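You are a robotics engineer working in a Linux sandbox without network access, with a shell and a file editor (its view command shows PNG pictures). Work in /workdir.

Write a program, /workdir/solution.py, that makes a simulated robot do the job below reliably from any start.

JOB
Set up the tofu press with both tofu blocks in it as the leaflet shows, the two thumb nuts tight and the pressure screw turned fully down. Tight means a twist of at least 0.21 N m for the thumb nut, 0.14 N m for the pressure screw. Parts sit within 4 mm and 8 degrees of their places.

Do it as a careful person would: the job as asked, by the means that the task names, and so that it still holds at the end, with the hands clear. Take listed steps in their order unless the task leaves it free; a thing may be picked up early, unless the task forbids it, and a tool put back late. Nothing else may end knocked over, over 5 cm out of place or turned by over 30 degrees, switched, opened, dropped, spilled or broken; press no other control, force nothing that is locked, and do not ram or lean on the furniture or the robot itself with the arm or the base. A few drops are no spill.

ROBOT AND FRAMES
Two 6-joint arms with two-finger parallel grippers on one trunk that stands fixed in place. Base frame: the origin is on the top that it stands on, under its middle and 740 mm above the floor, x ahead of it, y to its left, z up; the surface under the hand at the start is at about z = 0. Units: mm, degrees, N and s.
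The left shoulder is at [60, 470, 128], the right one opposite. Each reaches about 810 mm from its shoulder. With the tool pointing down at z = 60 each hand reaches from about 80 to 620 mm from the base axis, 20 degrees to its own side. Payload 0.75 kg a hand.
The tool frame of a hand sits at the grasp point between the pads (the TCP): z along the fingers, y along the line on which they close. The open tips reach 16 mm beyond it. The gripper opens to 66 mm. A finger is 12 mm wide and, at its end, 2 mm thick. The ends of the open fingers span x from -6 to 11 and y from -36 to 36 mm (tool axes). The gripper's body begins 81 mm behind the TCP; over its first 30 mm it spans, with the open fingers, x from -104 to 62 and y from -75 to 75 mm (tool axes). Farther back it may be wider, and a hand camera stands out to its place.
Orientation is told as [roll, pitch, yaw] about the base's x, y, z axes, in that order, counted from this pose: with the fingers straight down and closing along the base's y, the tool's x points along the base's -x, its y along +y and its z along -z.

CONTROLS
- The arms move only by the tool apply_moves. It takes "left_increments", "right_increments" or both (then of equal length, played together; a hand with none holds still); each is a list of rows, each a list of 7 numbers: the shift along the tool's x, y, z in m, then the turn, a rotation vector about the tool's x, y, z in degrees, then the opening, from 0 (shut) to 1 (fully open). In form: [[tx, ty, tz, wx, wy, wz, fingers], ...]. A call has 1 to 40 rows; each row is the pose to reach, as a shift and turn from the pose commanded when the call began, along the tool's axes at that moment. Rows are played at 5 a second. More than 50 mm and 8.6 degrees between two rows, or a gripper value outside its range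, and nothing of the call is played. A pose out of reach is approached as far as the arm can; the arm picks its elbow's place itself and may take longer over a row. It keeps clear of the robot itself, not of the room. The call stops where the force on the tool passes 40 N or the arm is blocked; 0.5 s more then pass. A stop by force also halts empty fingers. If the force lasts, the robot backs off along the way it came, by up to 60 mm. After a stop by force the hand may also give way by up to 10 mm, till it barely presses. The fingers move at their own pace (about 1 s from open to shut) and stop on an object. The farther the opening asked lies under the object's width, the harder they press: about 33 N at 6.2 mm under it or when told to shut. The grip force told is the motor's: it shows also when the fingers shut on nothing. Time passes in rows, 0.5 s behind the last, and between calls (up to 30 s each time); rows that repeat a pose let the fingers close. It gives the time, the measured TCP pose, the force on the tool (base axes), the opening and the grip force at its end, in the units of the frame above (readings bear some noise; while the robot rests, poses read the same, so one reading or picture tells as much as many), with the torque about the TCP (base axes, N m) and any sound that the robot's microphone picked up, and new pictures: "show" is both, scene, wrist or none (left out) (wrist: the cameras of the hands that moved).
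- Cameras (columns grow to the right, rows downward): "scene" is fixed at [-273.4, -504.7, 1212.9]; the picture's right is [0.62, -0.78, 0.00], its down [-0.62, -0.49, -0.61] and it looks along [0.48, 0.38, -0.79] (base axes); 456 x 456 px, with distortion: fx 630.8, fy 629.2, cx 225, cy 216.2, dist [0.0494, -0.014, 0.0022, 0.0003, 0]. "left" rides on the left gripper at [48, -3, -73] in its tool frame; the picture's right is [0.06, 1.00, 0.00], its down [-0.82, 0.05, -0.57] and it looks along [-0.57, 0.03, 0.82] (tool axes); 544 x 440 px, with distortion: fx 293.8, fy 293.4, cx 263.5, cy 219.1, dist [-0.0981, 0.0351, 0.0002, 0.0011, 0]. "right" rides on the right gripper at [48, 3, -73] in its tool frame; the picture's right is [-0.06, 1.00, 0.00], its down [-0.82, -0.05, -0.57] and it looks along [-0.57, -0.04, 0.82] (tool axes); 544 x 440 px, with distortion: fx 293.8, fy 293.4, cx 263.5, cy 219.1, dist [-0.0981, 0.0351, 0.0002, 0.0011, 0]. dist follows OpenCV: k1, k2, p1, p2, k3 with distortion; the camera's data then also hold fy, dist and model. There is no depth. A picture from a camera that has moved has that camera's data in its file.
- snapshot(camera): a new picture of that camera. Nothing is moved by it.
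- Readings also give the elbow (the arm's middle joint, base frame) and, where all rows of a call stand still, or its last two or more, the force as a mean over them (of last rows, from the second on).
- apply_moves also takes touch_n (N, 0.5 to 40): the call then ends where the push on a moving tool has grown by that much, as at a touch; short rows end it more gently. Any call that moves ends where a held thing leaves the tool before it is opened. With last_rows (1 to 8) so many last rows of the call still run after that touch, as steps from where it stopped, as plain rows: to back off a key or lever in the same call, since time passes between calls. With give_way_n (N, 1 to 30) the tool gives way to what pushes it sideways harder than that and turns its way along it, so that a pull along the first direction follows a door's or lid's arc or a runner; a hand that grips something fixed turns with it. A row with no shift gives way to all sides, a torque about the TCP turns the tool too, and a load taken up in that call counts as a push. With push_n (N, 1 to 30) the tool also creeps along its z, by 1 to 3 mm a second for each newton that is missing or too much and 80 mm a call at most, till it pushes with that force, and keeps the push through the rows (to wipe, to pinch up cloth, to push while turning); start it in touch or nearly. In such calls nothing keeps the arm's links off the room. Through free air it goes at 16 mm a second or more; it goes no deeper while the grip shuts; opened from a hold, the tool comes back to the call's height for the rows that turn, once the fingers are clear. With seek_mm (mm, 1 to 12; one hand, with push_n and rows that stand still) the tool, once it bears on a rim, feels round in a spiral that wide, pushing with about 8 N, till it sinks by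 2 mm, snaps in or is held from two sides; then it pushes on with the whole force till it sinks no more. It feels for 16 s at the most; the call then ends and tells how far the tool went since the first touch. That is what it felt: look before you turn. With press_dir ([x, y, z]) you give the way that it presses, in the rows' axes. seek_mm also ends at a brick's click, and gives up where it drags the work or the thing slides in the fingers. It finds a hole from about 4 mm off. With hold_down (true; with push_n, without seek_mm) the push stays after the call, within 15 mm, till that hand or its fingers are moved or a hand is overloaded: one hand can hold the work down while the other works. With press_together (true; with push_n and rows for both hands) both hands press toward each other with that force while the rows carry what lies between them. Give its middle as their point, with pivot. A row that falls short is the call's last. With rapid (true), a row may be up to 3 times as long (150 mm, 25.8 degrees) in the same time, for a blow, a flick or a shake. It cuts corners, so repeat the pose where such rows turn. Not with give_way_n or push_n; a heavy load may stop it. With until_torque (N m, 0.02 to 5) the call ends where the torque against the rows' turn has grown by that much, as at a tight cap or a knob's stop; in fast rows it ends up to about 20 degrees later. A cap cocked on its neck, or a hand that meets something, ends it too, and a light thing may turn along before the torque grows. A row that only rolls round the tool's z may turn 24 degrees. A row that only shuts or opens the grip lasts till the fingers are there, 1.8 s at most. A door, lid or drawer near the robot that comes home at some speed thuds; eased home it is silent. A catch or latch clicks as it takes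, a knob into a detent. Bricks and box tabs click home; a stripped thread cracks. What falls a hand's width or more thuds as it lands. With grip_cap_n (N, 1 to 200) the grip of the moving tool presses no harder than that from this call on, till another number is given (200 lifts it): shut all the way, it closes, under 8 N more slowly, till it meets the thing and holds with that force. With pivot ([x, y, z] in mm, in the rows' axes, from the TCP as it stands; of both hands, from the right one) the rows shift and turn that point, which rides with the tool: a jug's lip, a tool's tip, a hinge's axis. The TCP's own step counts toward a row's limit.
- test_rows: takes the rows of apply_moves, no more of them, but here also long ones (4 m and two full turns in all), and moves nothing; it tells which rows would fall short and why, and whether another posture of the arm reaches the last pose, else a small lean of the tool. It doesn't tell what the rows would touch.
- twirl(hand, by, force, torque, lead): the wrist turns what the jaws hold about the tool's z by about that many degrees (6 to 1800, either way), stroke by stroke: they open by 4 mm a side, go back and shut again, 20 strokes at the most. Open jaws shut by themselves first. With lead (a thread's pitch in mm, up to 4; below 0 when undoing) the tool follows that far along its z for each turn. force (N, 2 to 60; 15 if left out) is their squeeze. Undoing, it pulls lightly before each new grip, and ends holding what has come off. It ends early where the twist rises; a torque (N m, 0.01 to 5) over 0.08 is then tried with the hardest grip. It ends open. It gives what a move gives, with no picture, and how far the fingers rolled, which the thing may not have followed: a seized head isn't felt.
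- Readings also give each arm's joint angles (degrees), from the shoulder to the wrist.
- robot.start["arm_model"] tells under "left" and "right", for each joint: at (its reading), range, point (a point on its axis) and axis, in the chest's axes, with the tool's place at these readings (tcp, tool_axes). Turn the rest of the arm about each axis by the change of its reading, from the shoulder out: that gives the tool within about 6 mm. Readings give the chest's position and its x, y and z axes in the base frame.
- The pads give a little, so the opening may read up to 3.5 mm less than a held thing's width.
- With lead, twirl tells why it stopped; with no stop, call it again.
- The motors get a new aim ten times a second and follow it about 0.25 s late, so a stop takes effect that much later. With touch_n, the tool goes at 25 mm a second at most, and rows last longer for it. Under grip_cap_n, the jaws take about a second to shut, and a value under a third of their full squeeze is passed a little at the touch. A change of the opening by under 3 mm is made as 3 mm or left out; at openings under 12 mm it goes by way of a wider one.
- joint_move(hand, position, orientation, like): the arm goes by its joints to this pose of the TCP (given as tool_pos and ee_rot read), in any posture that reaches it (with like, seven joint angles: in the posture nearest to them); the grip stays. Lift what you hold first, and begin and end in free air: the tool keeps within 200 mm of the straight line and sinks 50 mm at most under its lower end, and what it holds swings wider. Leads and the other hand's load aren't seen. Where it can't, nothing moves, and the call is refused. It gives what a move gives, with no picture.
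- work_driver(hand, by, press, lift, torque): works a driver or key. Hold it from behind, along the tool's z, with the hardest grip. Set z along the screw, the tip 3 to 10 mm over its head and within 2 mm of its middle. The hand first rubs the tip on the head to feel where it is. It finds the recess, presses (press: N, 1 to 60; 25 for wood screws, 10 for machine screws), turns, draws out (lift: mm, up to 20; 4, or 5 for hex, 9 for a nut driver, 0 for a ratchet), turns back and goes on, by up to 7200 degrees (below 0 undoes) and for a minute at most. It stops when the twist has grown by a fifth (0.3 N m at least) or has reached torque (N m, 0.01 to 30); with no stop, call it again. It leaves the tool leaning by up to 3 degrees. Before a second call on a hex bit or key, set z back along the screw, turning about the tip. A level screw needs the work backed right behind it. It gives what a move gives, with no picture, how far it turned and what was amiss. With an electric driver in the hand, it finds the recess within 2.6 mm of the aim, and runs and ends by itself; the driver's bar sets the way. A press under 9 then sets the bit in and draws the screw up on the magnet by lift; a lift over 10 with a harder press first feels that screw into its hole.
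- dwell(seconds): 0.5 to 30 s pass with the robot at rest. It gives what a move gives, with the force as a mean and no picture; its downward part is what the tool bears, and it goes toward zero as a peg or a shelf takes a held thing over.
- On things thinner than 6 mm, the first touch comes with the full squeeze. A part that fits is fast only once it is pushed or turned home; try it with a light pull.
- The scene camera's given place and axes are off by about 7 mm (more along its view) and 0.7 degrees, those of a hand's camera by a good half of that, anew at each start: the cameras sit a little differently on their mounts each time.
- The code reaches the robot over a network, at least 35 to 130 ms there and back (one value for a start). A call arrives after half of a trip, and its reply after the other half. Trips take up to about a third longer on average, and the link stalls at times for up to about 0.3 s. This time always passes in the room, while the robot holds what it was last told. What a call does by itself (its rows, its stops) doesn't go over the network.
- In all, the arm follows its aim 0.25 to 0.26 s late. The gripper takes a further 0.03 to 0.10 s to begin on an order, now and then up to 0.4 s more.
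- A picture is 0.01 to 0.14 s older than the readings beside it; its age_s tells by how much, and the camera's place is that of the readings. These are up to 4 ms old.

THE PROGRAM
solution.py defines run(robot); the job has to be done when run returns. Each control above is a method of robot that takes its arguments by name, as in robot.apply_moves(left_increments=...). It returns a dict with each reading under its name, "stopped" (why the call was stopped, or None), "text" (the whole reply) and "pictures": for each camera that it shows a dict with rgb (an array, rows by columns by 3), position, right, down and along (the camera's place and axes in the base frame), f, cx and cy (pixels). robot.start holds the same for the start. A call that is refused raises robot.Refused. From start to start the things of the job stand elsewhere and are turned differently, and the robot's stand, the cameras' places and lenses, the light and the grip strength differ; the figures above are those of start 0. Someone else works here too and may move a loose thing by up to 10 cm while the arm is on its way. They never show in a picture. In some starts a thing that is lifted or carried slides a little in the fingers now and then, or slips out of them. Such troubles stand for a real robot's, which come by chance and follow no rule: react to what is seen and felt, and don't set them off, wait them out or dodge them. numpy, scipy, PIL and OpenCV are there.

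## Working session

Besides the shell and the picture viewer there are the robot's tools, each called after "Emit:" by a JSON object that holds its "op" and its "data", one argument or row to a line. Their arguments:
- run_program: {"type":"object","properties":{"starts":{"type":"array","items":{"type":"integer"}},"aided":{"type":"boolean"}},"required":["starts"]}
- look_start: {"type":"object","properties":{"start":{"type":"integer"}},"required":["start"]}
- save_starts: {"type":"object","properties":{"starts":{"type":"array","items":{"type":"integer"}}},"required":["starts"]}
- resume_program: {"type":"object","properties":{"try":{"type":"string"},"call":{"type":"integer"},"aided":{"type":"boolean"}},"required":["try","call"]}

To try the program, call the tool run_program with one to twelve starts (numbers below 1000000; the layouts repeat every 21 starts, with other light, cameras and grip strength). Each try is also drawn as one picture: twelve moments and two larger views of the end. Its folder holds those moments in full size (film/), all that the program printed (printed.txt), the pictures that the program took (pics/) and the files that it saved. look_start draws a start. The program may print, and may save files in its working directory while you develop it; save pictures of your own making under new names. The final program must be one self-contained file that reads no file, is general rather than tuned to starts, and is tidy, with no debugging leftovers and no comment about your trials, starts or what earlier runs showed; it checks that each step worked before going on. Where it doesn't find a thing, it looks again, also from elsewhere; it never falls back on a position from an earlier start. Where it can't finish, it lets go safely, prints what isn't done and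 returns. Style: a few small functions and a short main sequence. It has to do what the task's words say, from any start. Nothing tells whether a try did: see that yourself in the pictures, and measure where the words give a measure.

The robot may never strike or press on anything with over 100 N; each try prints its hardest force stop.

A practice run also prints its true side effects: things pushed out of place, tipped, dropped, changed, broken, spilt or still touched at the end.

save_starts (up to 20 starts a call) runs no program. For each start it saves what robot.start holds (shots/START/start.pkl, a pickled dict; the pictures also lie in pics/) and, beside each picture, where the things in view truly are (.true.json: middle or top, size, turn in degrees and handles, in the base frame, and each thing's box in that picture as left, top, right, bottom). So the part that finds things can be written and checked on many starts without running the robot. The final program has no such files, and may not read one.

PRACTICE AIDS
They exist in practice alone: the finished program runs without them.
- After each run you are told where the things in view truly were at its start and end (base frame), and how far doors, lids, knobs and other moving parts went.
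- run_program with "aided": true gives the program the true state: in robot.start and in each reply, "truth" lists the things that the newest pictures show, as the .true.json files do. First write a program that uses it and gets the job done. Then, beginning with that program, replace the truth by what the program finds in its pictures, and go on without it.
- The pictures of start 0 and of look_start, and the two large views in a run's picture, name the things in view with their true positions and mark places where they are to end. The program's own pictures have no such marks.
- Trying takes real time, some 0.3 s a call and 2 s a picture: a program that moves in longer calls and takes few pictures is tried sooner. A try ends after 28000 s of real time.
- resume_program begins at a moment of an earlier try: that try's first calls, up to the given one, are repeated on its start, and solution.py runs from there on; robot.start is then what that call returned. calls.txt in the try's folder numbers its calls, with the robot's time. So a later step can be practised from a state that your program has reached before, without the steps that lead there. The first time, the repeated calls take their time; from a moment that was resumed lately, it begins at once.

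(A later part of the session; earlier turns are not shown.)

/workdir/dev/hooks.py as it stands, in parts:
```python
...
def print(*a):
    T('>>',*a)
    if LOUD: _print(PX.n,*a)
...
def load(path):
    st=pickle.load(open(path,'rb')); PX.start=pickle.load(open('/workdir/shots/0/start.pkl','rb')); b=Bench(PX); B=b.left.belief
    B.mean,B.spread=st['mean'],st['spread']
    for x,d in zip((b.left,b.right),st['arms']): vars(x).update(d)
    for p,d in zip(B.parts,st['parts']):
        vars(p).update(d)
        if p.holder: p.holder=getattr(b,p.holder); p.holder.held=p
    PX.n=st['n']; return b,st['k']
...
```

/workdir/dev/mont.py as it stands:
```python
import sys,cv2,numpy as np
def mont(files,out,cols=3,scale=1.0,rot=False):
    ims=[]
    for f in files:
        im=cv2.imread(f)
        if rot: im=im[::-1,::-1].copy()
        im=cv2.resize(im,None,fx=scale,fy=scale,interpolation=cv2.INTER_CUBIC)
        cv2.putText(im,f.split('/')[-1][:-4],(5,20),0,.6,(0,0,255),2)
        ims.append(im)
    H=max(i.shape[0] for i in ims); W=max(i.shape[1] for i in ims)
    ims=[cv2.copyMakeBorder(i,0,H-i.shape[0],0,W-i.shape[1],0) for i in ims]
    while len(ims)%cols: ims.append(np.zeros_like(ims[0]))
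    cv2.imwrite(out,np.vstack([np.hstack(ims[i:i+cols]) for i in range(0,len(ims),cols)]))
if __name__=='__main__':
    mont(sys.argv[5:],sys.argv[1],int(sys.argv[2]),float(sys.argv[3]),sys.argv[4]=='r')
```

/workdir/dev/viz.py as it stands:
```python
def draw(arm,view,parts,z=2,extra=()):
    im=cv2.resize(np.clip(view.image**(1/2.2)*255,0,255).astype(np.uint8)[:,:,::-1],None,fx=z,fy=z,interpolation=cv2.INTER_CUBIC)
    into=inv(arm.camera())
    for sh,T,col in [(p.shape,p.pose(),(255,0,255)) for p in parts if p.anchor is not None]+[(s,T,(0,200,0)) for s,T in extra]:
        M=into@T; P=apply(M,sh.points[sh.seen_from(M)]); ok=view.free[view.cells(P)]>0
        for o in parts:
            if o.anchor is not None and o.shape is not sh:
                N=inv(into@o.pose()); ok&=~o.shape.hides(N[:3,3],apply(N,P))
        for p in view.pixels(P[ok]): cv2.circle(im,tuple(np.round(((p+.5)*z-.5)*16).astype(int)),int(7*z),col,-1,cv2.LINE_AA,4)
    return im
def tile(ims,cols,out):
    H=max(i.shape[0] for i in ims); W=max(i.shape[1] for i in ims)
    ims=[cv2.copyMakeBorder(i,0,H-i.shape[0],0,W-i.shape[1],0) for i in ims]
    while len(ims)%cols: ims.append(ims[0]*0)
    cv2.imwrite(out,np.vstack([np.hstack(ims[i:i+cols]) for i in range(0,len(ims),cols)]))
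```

```bash
cd /workdir; cat src/e_job.py; cat dev/hooks.py dev/build.sh dev/show.sh; ls dev runs
```

```text
# ---------------------------------------------------------------- the job

MIDDLE = ((300, 30), (230, -20), (380, 60))
TRAYS = {'left': ((350, 320), (430, 300), (260, 320), (350, 200), (350, 430)),
         'right': ((350, -270), (450, -250), (230, -230), (400, -370), (420, -140), (150, -200))}
POST_GOALS = np.array([[148., -10], [332., -12]])


class Bench:
    def __init__(self, robot):
        belief = Belief()
        self.left, self.right = Arm(robot, 'left', belief), Arm(robot, 'right', belief)
        self.base, self.pan, self.mold, self.plate, self.bar, self.screw, self.holder = (
            Part(belief, *kind) for kind in (
                ('base', BASE), ('drip pan', PAN), ('mold', MOLD), ('pressing plate', PLATE),
                ('cross bar', BAR), ('pressure screw', SCREW), ('screw holder', HOLDER)))
        self.tofus, self.washers, self.nuts = (
            [Part(belief, *kind), Part(belief, *kind)] for kind in (
                ('tofu block', TOFU), ('washer', WASHER), ('thumb nut', NUT)))
        self.stock = {self.left: [self.pan, self.mold, *self.tofus],
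                      self.right: [self.plate, self.bar, *self.washers, *self.nuts, self.screw, self.holder]}


def study_base(arm, base, rolls):
    """Looks at the base from several sides, which also teaches the arm's errors."""
    arm.grip = FULL
    locate(arm, [base], MIDDLE)
    for roll in rolls:
        travel(arm, viewpoint(arm, base.pose()[:2, 3], 215, roll), 200)
        if not see(arm, base)[0]:
            base.anchor = None
            locate(arm, [base], MIDDLE)


def posts_of(base):
    posts = apply(base.pose(), np.array([[-POST, 0, 0], [POST, 0, 0]]))[:, :2]
    return min(posts, posts[::-1], key=lambda pair: norm(pair - POST_GOALS, axis=1).sum())


def drag_post(arm, base, which):
    post = posts_of(base)[which]
    way = heading((post + POST_GOALS[which]) / 2 - arm.shoulder[:2])
    lean = twist(z=84, rz=way) @ twist(ry=-22) @ DOWN @ twist(-2, 0, -8)
    travel(arm, twist(*post, 95) @ lean, 200)
    if not see(arm, base)[0]:
        return
    post, before = posts_of(base)[which], base.pose()
    arm.grip = 40
    arm.settle(twist(*post, 75) @ lean, 1.5, 5)
    arm.settle(twist(*post) @ lean, 1.5, 4)
    arm.fingers(0, grip_cap_n=200)
    arm.fingers(0)
    if arm.opening > 9:
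        goal, extra = twist(*POST_GOALS[which]) @ lean, np.zeros(6)
        for _ in range(6):
            arm.move(goal, step=12, free=False, extra=extra)
            print('drag', (arm.tcp() - goal)[:3, 3], arm.last['left_ft_force'])
            if norm((arm.tcp() - goal)[:2, 3]) < 3:
                break
            extra += .9 * (arm.aim(goal) - arm.joints)
        arm.move(arm.tcp(), free=False)
    arm.fingers(40)
    arm.fingers(FULL)
    moved = (arm.tcp() @ inv(lean))[:2, 3]
    arm.move(twist(z=100) @ arm.tcp())
    base.anchor = None
    travel(arm, viewpoint(arm, (before[:2, 3] + (moved - post) / 2), 240), 200)
    locate(arm, [base], [before[:2, 3] + (moved - post) / 2, *MIDDLE])


def draw_base_near(bench):
    arm, base = bench.left, bench.base
    park(bench.right)
    study_base(arm, base, (70, -50))
    which = 0
    for _ in range(10):
        misses = norm(posts_of(base) - POST_GOALS, axis=1)
        print('posts', posts_of(base).ravel())
        if misses.max() < 9:
            return
        which = which if misses[which] > 6 else 1 - which
        drag_post(arm, base, which)
        which = 1 - which
    raise Failed('the base could not be drawn within reach')


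def turned(seat, turns=(0, 180)):
    return [seat @ twist(rz=turn) for turn in turns]


def fetch(bench, arm, part):
    if part.anchor is None:
        locate(arm, [part] + bench.stock[arm], TRAYS[arm.side])
    take(arm, part)


def stack(bench, arm, part, targets, seats, entry, final):
    fetch(bench, arm, part)
    seat = insert(arm, targets, seats, entry, final)
    release(arm)
    confirm(arm, part, targets, seat)


def change_hands(bench):
    park(bench.left)
    study_base(bench.right, bench.base, (0, 80, -60))


def steps(b):
    left, right = b.left, b.right
    return [
        ('base', lambda: draw_base_near(b)),
        ('drip pan', lambda: stack(b, left, b.pan, [b.base], turned(twist(z=BED)), 9, 0)),
        ('mold', lambda: stack(b, left, b.mold, [b.base], turned(twist(z=BED + PAN_FLOOR)), 18, 0)),
        ('first tofu block', lambda: stack(b, left, b.tofus[0], [b.base, b.mold], turned(twist(26, 0, MOLD_FLOOR)), 56, 3)),
        ('second tofu block', lambda: stack(b, left, b.tofus[1], [b.base, b.mold], turned(twist(-26, 0, MOLD_FLOOR)), 56, 3)),
        ('hands', lambda: change_hands(b)),
        ('pressing plate', lambda: stack(b, right, b.plate, [b.base, b.mold], turned(twist(z=MOLD_FLOOR + 40)), 16, 0)),
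        ('cross bar', lambda: stack(b, right, b.bar, [b.base], turned(twist(z=SHOULDER)), 31, 0)),
        ('first washer', lambda: stack(b, right, b.washers[0], [b.bar, b.base], turned(twist(POST, 0, SHOULDER + 16), ROUND), 15, 4)),
        ('second washer', lambda: stack(b, right, b.washers[1], [b.bar, b.base], turned(twist(-POST, 0, SHOULDER + 16), ROUND), 15, 4)),
    ]


def run(robot):
    bench = Bench(robot)
    for name, step in steps(bench):
        step()

# ================= development hooks
import pickle, traceback, time, os
np.set_printoptions(precision=1,suppress=True,linewidth=200)
exec(open('/workdir/dev/viz.py').read())
class Proxy:
    def __init__(s,r): s.r=r; s.n=0; s.start=r.start; s.truth=[]; s.out=open('trace.txt','w')
    def __getattr__(s,k):
        f=getattr(s.r,k)
        def g(**kw):
            s.n+=1; rep=f(**kw); s.truth=rep.get('truth') or s.truth
            if k!='snapshot':
                h=kw.get('hand') or ('left' if 'left_increments' in kw else 'right')
                extra=[l for l in rep['text'].split('\n') if not l.startswith(('t:','left_','right_','chest','left joints','right joints'))]
                T(k[:5],h[0],np.array(rep[h+'_tool_pos']),'F',np.array(rep[h+'_ft_force']),'M',rep[h+'_moment'][2],'op',rep[h+'_opening'],rep[h+'_grasp_force'],{a:b for a,b in kw.items() if 'incr' not in a and a!='hand'} or '',*extra)
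            return rep
        return g
PX=None
def T(*a): _print(PX.n,*a,file=PX.out,flush=True)
_print=print
def print(*a):
    T('>>',*a)
    if LOUD: _print(PX.n,*a)
_read=Arm.read
def read(s,rep): s.last={k:v for k,v in rep.items() if k.startswith(s.side)}; _read(s,rep)
Arm.read=read
_observe=observe; SEEN=[]
def observe(arm,view,part):
    part.quality=(); b4=part.local(); ok=_observe(arm,view,part)
    T('   obs',part.name,ok,*['%.2f'%q for q in part.quality],'shift',between(b4,part.local()),'at',part.pose()[:3,3]); return ok
_search=search
def search(arm,view,shape,*a):
    r=_search(arm,view,shape,*a); T('   search',[k for k,v in globals().items() if v is shape][0],round(r[0],2),r[1][:3,3]); return r
_look=Arm.look; LAST=[]
def flush():
    while LAST:
        arm,view,n=LAST.pop(); cv2.imwrite('v%04d.jpg'%n,draw(arm,view,arm.belief.parts,1.5),[1,85])
def look(s):
    flush(); v=_look(s); LAST.append((s,v,PX.n)); return v
Arm.look=look
_play=Arm.play
def play(s,*a,**k): flush(); return _play(s,*a,**k)
Arm.play=play
NAMES='BASE PAN MOLD TOFU PLATE BAR WASHER NUT SCREW HOLDER'.split()
def save(b,k):
    st={'n':PX.n,'k':k,'mean':b.left.belief.mean,'spread':b.left.belief.spread,
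        'arms':[{a:v for a,v in vars(x).items() if a not in('robot','belief','held')} for x in(b.left,b.right)],
        'parts':[{a:(v.side if a=='holder' and v else v) for a,v in vars(p).items() if a not in('belief','shape')} for p in b.left.belief.parts]}
    pickle.dump(st,open('ck%d.pkl'%k,'wb'))
def load(path):
    st=pickle.load(open(path,'rb')); PX.start=pickle.load(open('/workdir/shots/0/start.pkl','rb')); b=Bench(PX); B=b.left.belief
    B.mean,B.spread=st['mean'],st['spread']
    for x,d in zip((b.left,b.right),st['arms']): vars(x).update(d)
    for p,d in zip(B.parts,st['parts']):
        vars(p).update(d)
        if p.holder: p.holder=getattr(b,p.holder); p.holder.held=p
    PX.n=st['n']; return b,st['k']
def run(robot):
    global PX; PX=Proxy(robot)
    b,k0=load(RESUME) if RESUME else (Bench(PX),0)
    try:
        for k,(name,step) in list(enumerate(steps(b)))[k0:STOP]:
            save(b,k); print('== step',k,name); step()
        save(b,k+1); print('== end')
        if 'after' in globals(): after(b)
    except Exception: _print(PX.n,traceback.format_exc()[-700:])
    flush()
#!/bin/bash
# usage: build.sh [stop] [resume.pkl] [extra.py]
cd /workdir; cat src/[a-e]_*.py > solution.py
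echo "STOP=${1:-99}; RESUME='${2:+/workdir/$2}'; LOUD=${LOUD:-1}" >> solution.py
cat dev/hooks.py $3 >> solution.py
[ -n "$2" ] && python3 -c "import pickle;print('resume at call',pickle.load(open('$2','rb'))['n'])"
python3 -m py_compile solution.py
#!/bin/bash
# show.sh run cols scale n1 n2 ...
r=$1; c=$2; s=$3; shift 3; f=""; for n in "$@"; do f="$f runs/$r/$(printf 'v%04d.jpg' $n)"; done
python3 dev/mont.py dev/m1.png $c $s n $f
dev:
a1.py
build.sh
cal1.pkl
cal1.py
cal2.py
cal2_1.0.pkl
cal2_2.2.pkl
cal3.py
cal4.py
cal5.pkl
cal5.py
cal6.py
core0.py
e1.py
e2.py
fing0.py
fing1.py
fk0.py
fric.py
geo.py
geo2.pkl
geo2.py
hooks.py
m1.png
m2.png
m3.png
mont.py
off.py
p1.py
p2.py
p3.py
p4.py
p5.py
probe_lib.py
sheet.py
sheet0.png
sheet12.png
sheet18.png
sheet6.png
show.sh
stats.pkl
t1.py
t2.py
t3.py
viz.py
z1.py
z2.py

runs:
002_start1
003_start0
004_start0
005_start0
005_start2
006_start0
006_start2
007_start0
007_start1
007_start2
007_start3
007_start4
007_start5
007_start6
007_start7
007_start8
007_start9
008_start0
009_start0
010_start0
011_start0
012_start0
```

View /workdir/start0/pics/000_scene.png

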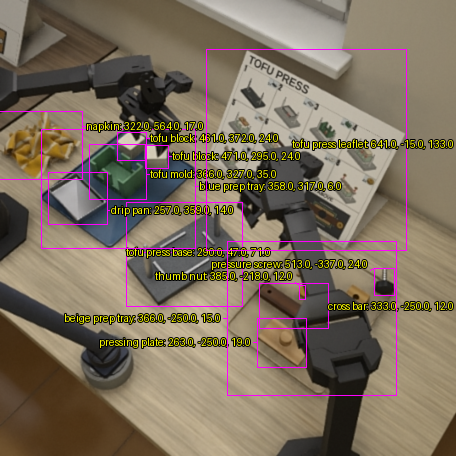

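```bash
cd /workdir; ls runs/009_start0 runs/009_start0/pics | head -80; cat runs/009_start0/trace.txt | cut -c1-220 | tail -90; cat dev/viz.py
```

```text
runs/009_start0:
calls.txt
ck0.pkl
ck1.pkl
ck2.pkl
ck3.pkl
film
film.png
pics
printed.txt
solution.py
trace.txt
v0003.jpg
v0005.jpg
v0007.jpg
v0009.jpg
v0026.jpg
v0028.jpg
v0044.jpg
v0046.jpg
v0048.jpg
v0050.jpg
v0052.jpg
v0054.jpg
v0060.jpg
v0062.jpg
v0064.jpg
v0081.jpg
v0083.jpg
v0085.jpg
v0097.jpg
v0099.jpg
v0101.jpg
v0118.jpg
v0120.jpg
v0122.jpg

runs/009_start0/pics:
000_left.json
000_left.png
000_right.json
000_right.png
000_scene.json
000_scene.png
004_left.json
004_left.png
007_left.json
007_left.png
010_left.json
010_left.png
012_left.json
012_left.png
033_left.json
033_left.png
036_left.json
036_left.png
055_left.json
055_left.png
058_left.json
058_left.png
061_left.json
061_left.png
063_left.json
063_left.png
066_left.json
066_left.png
068_left.json
068_left.png
075_left.json
075_left.png
078_left.json
078_left.png
080_left.json
080_left.png
099_left.json
099_left.png
102_left.json
102_left.png
104_left.json
104_left.png
56 apply l [219.4 387.   28.3] F [ 0.3 -1.6  2.8] M 0.01 op 18.0 0.1 
57 apply l [219.8 386.8  28. ] F [ 3.1 -3.3  1.5] M 0.01 op 2.3 32.7 {'grip_cap_n': 200}
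58 apply l [219.7 386.8  28. ] F [ 2.9 -2.5  2.4] M 0.02 op 2.3 32.8 
59 apply l [219.6 386.5  69.9] F [ 0.   0.2 -4.6] M 0.0 op 2.3 33.0 
60    obs drip pan True 0.00 0.68 0.68 0.42 0.69 166.00 shift [ 0.9  0.3  0.1 -0.5 -0.5  0.2] at [253.9 358.8  42.7]
61 apply l [212.3 -57.9  85.1] F [ 0.6 -0.6  1.5] M -0.06 op 2.3 33.1 
62    obs base False 0.00 0.39 0.44 0.23 0.88 71.00 shift [-0.  0.  0. -0.  0. -0.] at [237.8 -12.3  -0.1]
62    obs drip pan True 0.00 0.72 0.74 0.57 0.76 164.00 shift [-0.   0.1 -0.1  0.2 -0.2 -0. ] at [237.7 -14.9  57. ]
63 apply l [211.7 -54.8  62.5] F [-0.4  0.   0.6] M -0.05 op 2.3 32.7 
64    obs base False 1.00 0.44 0.44 0.57 0.59 77.00 shift [ 0.  0.  0.  0. -0. -0.] at [237.8 -12.3  -0.1]
64    obs drip pan True 0.00 0.71 0.72 0.57 0.77 163.00 shift [-0.  0. -0. -0. -0. -0.] at [237.1 -11.4  35. ]
65 apply l [211.8 -55.8  58.1] F [-0.3 -1.7  1.3] M -0.06 op 2.3 33.4 
66 apply l [211.9 -55.3  56. ] F [-0.7 -2.2  0.4] M 0.03 op 2.3 33.3 
67 apply l [213.2 -56.9  59.1] F [ 1.9 -7.1 -2. ] M -0.06 op 2.3 32.9 
68 apply l [212.3 -56.1  59.4] F [ 0.6 -3.5 -2.9] M 0.03 op 2.3 32.6 
69 apply l [211.3 -54.8  59.2] F [ 1.2  0.1 -3. ] M 0.05 op 2.3 33.3 
70 apply l [211.8 -56.8  59.8] F [ 2.8 -5.8 -1.7] M -0.07 op 2.3 33.0 
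71 apply l [212.  -53.2  54.7] F [ 2.7 -5.1 -2.8] M -0.04 op 2.3 33.5 
72 apply l [212.2 -55.   56.6] F [ 0.4  0.3 -4. ] M -0.04 op 2.3 32.8 
73 apply l [212.7 -56.7  59.6] F [-0.6  0.6 -3.7] M -0.05 op 2.3 32.8 
74 apply l [212.1 -55.   54.4] F [ 0.5 -4.2  0.2] M 0.04 op 2.3 32.6 
75 apply l [212.2 -54.4  48.8] F [-0.1 -1.3  1.1] M 0.0 op 2.3 33.1 
75 >> entered -5.6 [0.1 1.1]
76 apply l [212.2 -54.4  48.4] F [ 1.4 -2.6  0.7] M 0.01 op 2.3 33.3 
76 >> lowered 2.9 [0.1 1.1]
77 apply l [212.  -54.2  48.2] F [-0.3 -1.2  1.5] M 0.05 op 18.3 0.1 
78 apply l [212.1 -54.1  48. ] F [-0.2 -0.5  0.6] M 0.01 op 18.3 0.1 
79 apply l [211.6 -54.3  94.3] F [ 0.2 -0.2 -3.1] M 0.01 op 18.3 0.1 
80 apply l [212.1 -55.5  96.2] F [ 1.7 -6.9 -0.5] M 0.01 op 66.1 0.1 
81    obs base True 0.00 0.67 0.67 0.47 0.93 248.00 shift [-0.1  0.9  0.  -0.   0.  -0. ] at [237.7 -11.4  -0.1]
81    obs drip pan True 0.00 0.85 0.84 0.77 0.68 201.00 shift [-0.2 -0.1 -0.5 -0.2 -1.3  0.2] at [237.9 -12.2  17.4]
81 >> drip pan off [-0.5  0.7 -0.5 -0.2 -1.2  0.3]
81 >> == step 2 mold
82 apply l [332.9 324.1 132.1] F [ 4.5 -4.3  0.2] M 0.04 op 66.1 0.0 
83    obs mold True 0.00 0.80 0.79 0.64 0.90 309.00 shift [-0.   0.3  0.   0.   0.  -0. ] at [363.1 325.8   2. ]
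83    obs tofu block True 0.00 0.81 0.82 0.84 0.76 49.00 shift [ 0.  -0.3 -0.3 -0.4 -0.1 -0.2] at [460.2 371.   -1.2]
84 apply l [330.5 325.   90. ] F [ 0.5 -0.3  2.9] M 0.04 op 66.1 0.1 
85    obs mold True 0.00 0.80 0.78 0.64 0.85 272.00 shift [-0.  -0.1 -0.   0.   0.  -0. ] at [363.  325.7   2.1]
85    obs tofu block True 1.00 0.57 0.57 0.23 0.91 28.00 shift [-0.8 -3.  -2.1 -0.4 -0.  -0.8] at [463.4 370.3  -3.3]
86 apply l [331.6 324.1  85.5] F [-0.5  0.3  2.1] M 0.01 op 19.7 0.1 
87 apply l [333.  323.8  68.6] F [ 0.8 -0.3  2.8] M -0.03 op 19.7 0.0 
88 apply l [331.2 324.6  67.1] F [ 1.4 -1.2  0.8] M 0.04 op 19.7 0.1 
89 apply l [331.5 324.4  66.2] F [ 1.4 -0.3  0.9] M 0.07 op 19.7 0.0 
90 apply l [332.5 323.9  70.6] F [ 1.7  1.4 -2.5] M -0.03 op 19.7 0.1 
91 apply l [332.  324.2  66.2] F [-4.4  1.9 -0.8] M 0.05 op 19.7 0.0 
92 apply l [332.3 323.4  69.8] F [ 4.1 -2.4 -0.7] M -0.07 op 19.7 0.1 
93 apply l [332.1 323.9  66.7] F [ 0.2 -0.1  1.4] M -0.04 op 19.7 0.0 
94 apply l [332.1 324.4  66.5] F [ 0.8 -1.   3.9] M -0.03 op 4.1 32.8 {'grip_cap_n': 200}
95 apply l [332.1 324.4  66.5] F [ 0.9 -1.3  4.4] M -0.07 op 4.1 32.8 
96 apply l [331.9 325.1 105.9] F [ 0.8  0.2 -4.3] M -0.03 op 4.1 32.9 
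97    obs mold True 0.00 0.72 0.68 0.58 0.86 184.00 shift [-0.2 -0.1  0.2 -0.3  0.2 -0.2] at [362.8 327.1  41.5]
98 apply l [233.  -47.7 135.5] F [-3.7 10.1 -3.3] M -0.07 op 4.1 33.1 
99    obs base False 0.00 0.29 0.29 0.12 0.84 61.00 shift [ 0. -0.  0.  0. -0.  0.] at [237.5 -11.4  -0.1]
99    obs mold True 0.00 0.72 0.68 0.59 0.72 176.00 shift [ 0.   0.1 -0.1  0.1 -0.   0.1] at [233.9 -12.4  70.2]
100 apply l [236.5 -48.  110.8] F [ 0.6 -1.7  1.5] M -0.04 op 4.1 33.2 
101    obs base False 0.00 0.34 0.32 0.14 0.94 67.00 shift [0. 0. 0. 0. 0. 0.] at [237.5 -11.4  -0.1]
101    obs mold True 0.00 0.72 0.71 0.62 0.78 176.00 shift [ 0.  0. -0.  0.  0.  0.] at [236.9 -11.7  45.5]
102 apply l [237.5 -47.  108.1] F [-0.5 -0.6  0.7] M 0.06 op 4.1 32.5 
103 apply l [237.6 -47.4 106.1] F [ 2.6 -7.9 -0.1] M 0.05 op 4.1 33.1 
104 apply l [237.3 -47.9 105.1] F [ 3.5 -8.2  0.2] M -0.08 op 4.1 32.8 
105 apply l [236.4 -47.2 103.6] F [  3.7 -10.5  -0.3] M 0.03 op 4.1 33.1 
106 apply l [236.8 -47.5 105.4] F [ 2.7 -3.7 -2.4] M -0.09 op 4.1 33.7 
107 apply l [237.4 -47.4 105.9] F [ 0.2  0.8 -4.5] M 0.02 op 4.1 32.9 
108 apply l [237.1 -47.4 108.3] F [-1.4  2.5 -3.6] M 0.05 op 4.1 32.4 
109 apply l [236.  -48.7 105.5] F [ 2.6 -9.7  0.4] M -0.07 op 4.1 33.1 
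110 apply l [237.7 -47.  104.4] F [ 2.7 -9.8 -0.1] M -0.04 op 4.1 33.4 
111 apply l [237.7 -47.1 106.4] F [ 0.8 -3.8 -2. ] M -0.01 op 4.1 33.1 
112 apply l [237.6 -47.3  98.6] F [ 0.8 -1.   0.9] M -0.03 op 4.1 32.9 
112 >> entered -4.2 [0.5 0.1]
113 apply l [237.7 -48.4  88.8] F [ 1.5 -2.4  4.8] M -0.04 op 4.1 32.5 
113 >> lowered 3.9 [ 0.6 -1. ]
114 apply l [237.3 -47.2  82.9] F [ 1.1 -5.2  2. ] M -0.05 op 20.0 0.0 
115 apply l [237.2 -47.2  82.7] F [ 1.  -2.8  2. ] M 0.0 op 20.0 0.1 
116 apply l [236.3 -47.6 125.4] F [-1.9  7.5 -2.4] M -0.06 op 20.0 0.1 
117 apply l [236.3 -48.  128.9] F [ 0.6  1.  -0.6] M -0.03 op 66.1 0.1 
118    obs base False 0.00 0.49 0.48 0.16 0.84 220.00 shift [ 0.  0. -0. -0. -0. -0.] at [237.5 -11.4  -0.1]
118    obs mold True 0.00 0.82 0.82 0.74 0.98 277.00 shift [-0.3  1.4  2.3  0.4 -0.3  0.3] at [237.7 -12.8  22.3]
118 >> mold off [-0.4  1.6  2.3  0.5 -0.3  0.3]
118 >> == step 3 first tofu block
119 apply l [476.4 292.3 109.3] F [ 0.7 -0.4  1.5] M 0.1 op 66.1 0.1 
120    obs tofu block True 0.00 0.87 0.87 0.70 0.77 88.00 shift [-0.9  0.9 -0.1 -0.   0.1 -0.2] at [469.1 293.8  -1.4]
120    obs tofu block True 0.00 0.76 0.76 0.86 0.84 75.00 shift [ 0.7  2.3  3.2 -0.5 -0.   0.1] at [460.1 371.3  -0.4]
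121 apply l [468.6 293.8  69.4] F [ 0.1 -0.1  2.2] M 0.07 op 66.1 0.1 
122    obs tofu block True 0.00 0.77 0.77 0.50 0.77 88.00 shift [-0.1  0.1  0.   0.   0.1 -0. ] at [469.1 293.8  -1.5]
122    obs tofu block True 0.00 0.65 0.64 0.71 0.81 60.00 shift [ 0.  -0.  -0.1  0.1 -0.   0. ] at [460.  371.4  -0.5]
123 apply l [468.4 293.4  63.1] F [-1.1  0.8  1.8] M -0.08 op 66.1 0.0 
124 apply l [470.4 292.5  46.5] F [ 0.  -0.8  2.2] M 0.06 op 66.1 0.0 
125 apply l [468.7 293.3  45. ] F [-0.6  1.   1.7] M -0.05 op 66.1 0.1 
126 apply l [467.6 293.1  44.3] F [ 1.1 -0.9  1.9] M 0.04 op 49.3 3.5 {'grip_cap_n': 4.5}
127 apply l [467.7 293.1  43.9] F [ 1.2 -0.7  4.6] M -0.04 op 46.1 5.6 
def draw(arm,view,parts,z=2,extra=()):
    im=cv2.resize(np.clip(view.image**(1/2.2)*255,0,255).astype(np.uint8)[:,:,::-1],None,fx=z,fy=z,interpolation=cv2.INTER_CUBIC)
    into=inv(arm.camera())
    for sh,T,col in [(p.shape,p.pose(),(255,0,255)) for p in parts if p.anchor is not None]+[(s,T,(0,200,0)) for s,T in extra]:
        M=into@T; P=apply(M,sh.points[sh.seen_from(M)]); ok=view.free[view.cells(P)]>0
        for o in parts:
            if o.anchor is not None and o.shape is not sh:
                N=inv(into@o.pose()); ok&=~o.shape.hides(N[:3,3],apply(N,P))
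        for p in view.pixels(P[ok]): cv2.circle(im,tuple(np.round(((p+.5)*z-.5)*16).astype(int)),int(7*z),col,-1,cv2.LINE_AA,4)
    return im
def tile(ims,cols,out):
    H=max(i.shape[0] for i in ims); W=max(i.shape[1] for i in ims)
    ims=[cv2.copyMakeBorder(i,0,H-i.shape[0],0,W-i.shape[1],0) for i in ims]
    while len(ims)%cols: ims.append(ims[0]*0)
    cv2.imwrite(out,np.vstack([np.hstack(ims[i:i+cols]) for i in range(0,len(ims),cols)]))
```

```bash
cd /workdir; python3 - <<'E'
import json,glob
for s in (0,1,2,3):
    seen={}
    for f in glob.glob(f'shots/{s}/pics/*.true.json'):
        d=json.load(open(f))
        d=d if isinstance(d,list) else d.get('things',d)
        for t in d:
            if 'base' in str(t.get('name')) or s==0: seen[(t.get('name'),str(t.get('middle',t.get('top'))))]={k:v for k,v in t.items() if k!='box'}
    for v in seen.values(): print(s,v)
E
cat runs/009_start0/printed.txt | tail -30 | cut -c1-400; cat dev/geo2.py | head -60
```

```text
0 {'name': 'tofu press base', 'centre': [290.0, 47.0, 71.0], 'size': [230.0, 130.0, 141.0], 'yaw': -14.0, 'tilt': 0, 'foot_top_z': [0.0, 141.0]}
0 {'name': 'drip pan', 'centre': [257.0, 359.0, 14.0], 'size': [127.0, 83.0, 20.0], 'yaw': 81.0, 'tilt': 0, 'foot_top_z': [4.0, 24.0]}
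0 {'name': 'tofu mold', 'centre': [366.0, 327.0, 35.0], 'size': [114.0, 70.0, 62.0], 'yaw': -90.0, 'tilt': 0, 'foot_top_z': [4.0, 66.0]}
0 {'name': 'tofu block', 'centre': [471.0, 295.0, 24.0], 'size': [49.0, 55.0, 40.0], 'yaw': -139.0, 'tilt': 0, 'foot_top_z': [4.0, 44.0]}
0 {'name': 'pressing plate', 'centre': [263.0, -250.0, 19.0], 'size': [102.0, 58.0, 30.0], 'yaw': -90.0, 'tilt': 0, 'foot_top_z': [4.0, 34.0]}
0 {'name': 'cross bar', 'centre': [333.0, -250.0, 12.0], 'size': [216.0, 32.0, 16.0], 'yaw': -90.0, 'tilt': 0, 'foot_top_z': [4.0, 20.0]}
0 {'name': 'nylon washer', 'centre': [431.0, -240.0, 15.0], 'size': [24.0, 24.0, 4.0], 'yaw': -90.0, 'tilt': 0, 'foot_top_z': [13.0, 17.0]}
0 {'name': 'thumb nut', 'centre': [385.0, -218.0, 12.0], 'size': [30.0, 30.0, 16.0], 'yaw': 11.0, 'tilt': 0, 'foot_top_z': [4.0, 20.0]}
0 {'name': 'pressure screw', 'centre': [513.0, -337.0, 24.0], 'size': [40.0, 40.0, 57.0], 'yaw': 29.0, 'tilt': 90, 'foot_top_z': [4.0, 44.0]}
0 {'name': 'blue prep tray', 'centre': [358.0, 317.0, 6.0], 'size': [240.0, 310.0, 12.0], 'yaw': -90.0, 'tilt': 0, 'foot_top_z': [0.0, 12.0]}
0 {'name': 'beige prep tray', 'centre': [366.0, -250.0, 15.0], 'size': [240.0, 310.0, 30.0], 'yaw': -90.0, 'tilt': 0, 'foot_top_z': [0.0, 30.0]}
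0 {'name': 'tofu press leaflet', 'centre': [641.0, -15.0, 133.0], 'size': [420.0, 193.0, 265.0], 'yaw': -91.0, 'tilt': 0, 'foot_top_z': [0.0, 265.0]}
0 {'name': 'napkin', 'centre': [322.0, 564.0, 17.0], 'corners': [[240.0, 627.0, 13.0], [244.0, 487.0, 1.0], [401.0, 498.0, 1.0], [384.0, 644.0, 1.0]], 'top_z': 64.0, 'own_corners': [[263.0, 627.0, 1.0], [244.0, 487.0, 1.0], [401.0, 498.0, 1.0], [384.0, 644.0, 1.0]], 'lies_open': 0.25}
1 {'name': 'tofu press base', 'centre': [340.0, 75.0, 71.0], 'size': [230.0, 130.0, 141.0], 'yaw': -12.0, 'tilt': 0, 'foot_top_z': [0.0, 141.0]}
2 {'name': 'tofu press base', 'centre': [315.0, -2.0, 71.0], 'size': [230.0, 130.0, 141.0], 'yaw': -175.0, 'tilt': 0, 'foot_top_z': [0.0, 141.0]}
3 {'name': 'tofu press base', 'centre': [328.0, 19.0, 71.0], 'size': [230.0, 130.0, 141.0], 'yaw': 115.0, 'tilt': 0, 'foot_top_z': [0.0, 141.0]}
33 drag [-5.5  3.4 -2.2] [-10.9, 16.6, 3.6]
34 drag [-3.6  0.1 -2.1] [-10.8, 15.6, 3.5]
35 drag [-2.2 -2.5 -1.7] [-3.6, 2.3, -7.8]
36 drag [-2.1 -2.6 -2. ] [-1.6, -4.4, -0.6]
37 drag [-1.8 -2.1 -2. ] [-1.8, -4.9, -6.6]
44 posts [146.3 -12.  330.3 -13.9]
44 == step 1 drip pan
75 entered -5.6 [0.1 1.1]
76 lowered 2.9 [0.1 1.1]
81 drip pan off [-0.5  0.7 -0.5 -0.2 -1.2  0.3]
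81 == step 2 mold
112 entered -4.2 [0.5 0.1]
113 lowered 3.9 [ 0.6 -1. ]
118 mold off [-0.4  1.6  2.3  0.5 -0.3  0.3]
118 == step 3 first tofu block
127 step()
                                        ~~~~^^
  File "solution.py", line 938, in <lambda>
    ('first tofu block', lambda: stack(b, left, b.tofus[0], [b.base, b.mold], turned(twist(26, 0, MOLD_FLOOR)), 56, 3)),
                                 ~~~~~^^^^^^^^^^^^^^^^^^^^^^^^^^^^^^^^^^^^^^^^^^^^^^^^^^^^^^^^^^^^^^^^^^^^^^^^^^^^^^^^
  File "solution.py", line 921, in stack
    fetch(bench, arm, part)
    ~~~~~^^^^^^^^^^^^^^^^^^
  File "solution.py", line 917, in fetch
    take(arm, part)
    ~~~~^^^^^^^^^^^
  File "solution.py", line 760, in take
    raise Failed(f'the fingers shut to {arm.opening:.0f} mm on the {part.name}')
<run_path>.Failed: the fingers shut to 46 mm on the tofu block

import sys; sys.path.insert(0,'dev')
from geo import *
S['drip pan'][1][3]=2
FIX={'drip pan':3,'tofu mold':3,'tofu block':3,'pressing plate':2,'cross bar':3,'nylon washer':2,'thumb nut':2}
ims=[]; out=[]
for h,names in(('left',list(S)[:3]),('right',list(S)[3:])):
    obs=[o for o in pickle.load(open('dev/cal5.pkl','rb')) if o['h']==h and o['n']>24 and o['n']<35]
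    for o in obs: o['v']=View(o['pic'],2.2); mask_fingers(o['v'],o['mount'],66); o['key']=o['run']
    g=[];sig=[];gi={};inst={}
    for n in names: gi[n]=slice(len(g),len(g)+len(S[n][1])); g+=S[n][1]; sig+=[.02]*FIX[n]+[2]*(len(S[n][1])-FIX[n])
    for run in('005_start0','005_start2'):
        inst[run]=[]
        for t in [o for o in obs if o['run']==run][0]['truth']:
            if t['name'] in names: inst[run].append((t['name'],len(g))); g+=[*t['centre'][:2],t['foot_top_z'][0],t['yaw']]; sig+=[.3,.3,.05,.3]
    def build(g,key,like): return [(S[n][0](g[gi[n]],like and like[k][0]),flat(*g[i:i+4])) for k,(n,i) in enumerate(inst[key])]
    g0=np.array(g,float)
    for o in obs:
        th=build(g0,o['key'],None)
        o['cam']=max([gn_cam(o['v'],o['cam']@twist([*r,0,0,0,0]),th,(8,5,3,3,2)) for r in([0,0],[3,0],[-3,0],[0,3],[0,-3])],key=lambda r:r[2])[0]
    g=bundle(obs,build,g0,np.array(sig,float),(3,3,2,2,2,2),campri=(2,.5))
    for n in names: print(n,g[gi[n]])
    print([round(o['med'],2) for o in obs])
    for o in [obs[i] for i in((1,8) if h=='left' else (1,7))]: ims.append(draw(o['v'],o['cam'],build(g,o['key'],None),2.2)[:660,120:1070])
    for o in obs: del o['v']
    out+=obs
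tile(ims,2,'dev/m1.png'); pickle.dump(out,open('dev/geo2.pkl','wb'))
```

```bash
cd /workdir; dev/show.sh 009_start0 2 0.9 5 7 81 118; echo ok
```

```text
ok
```

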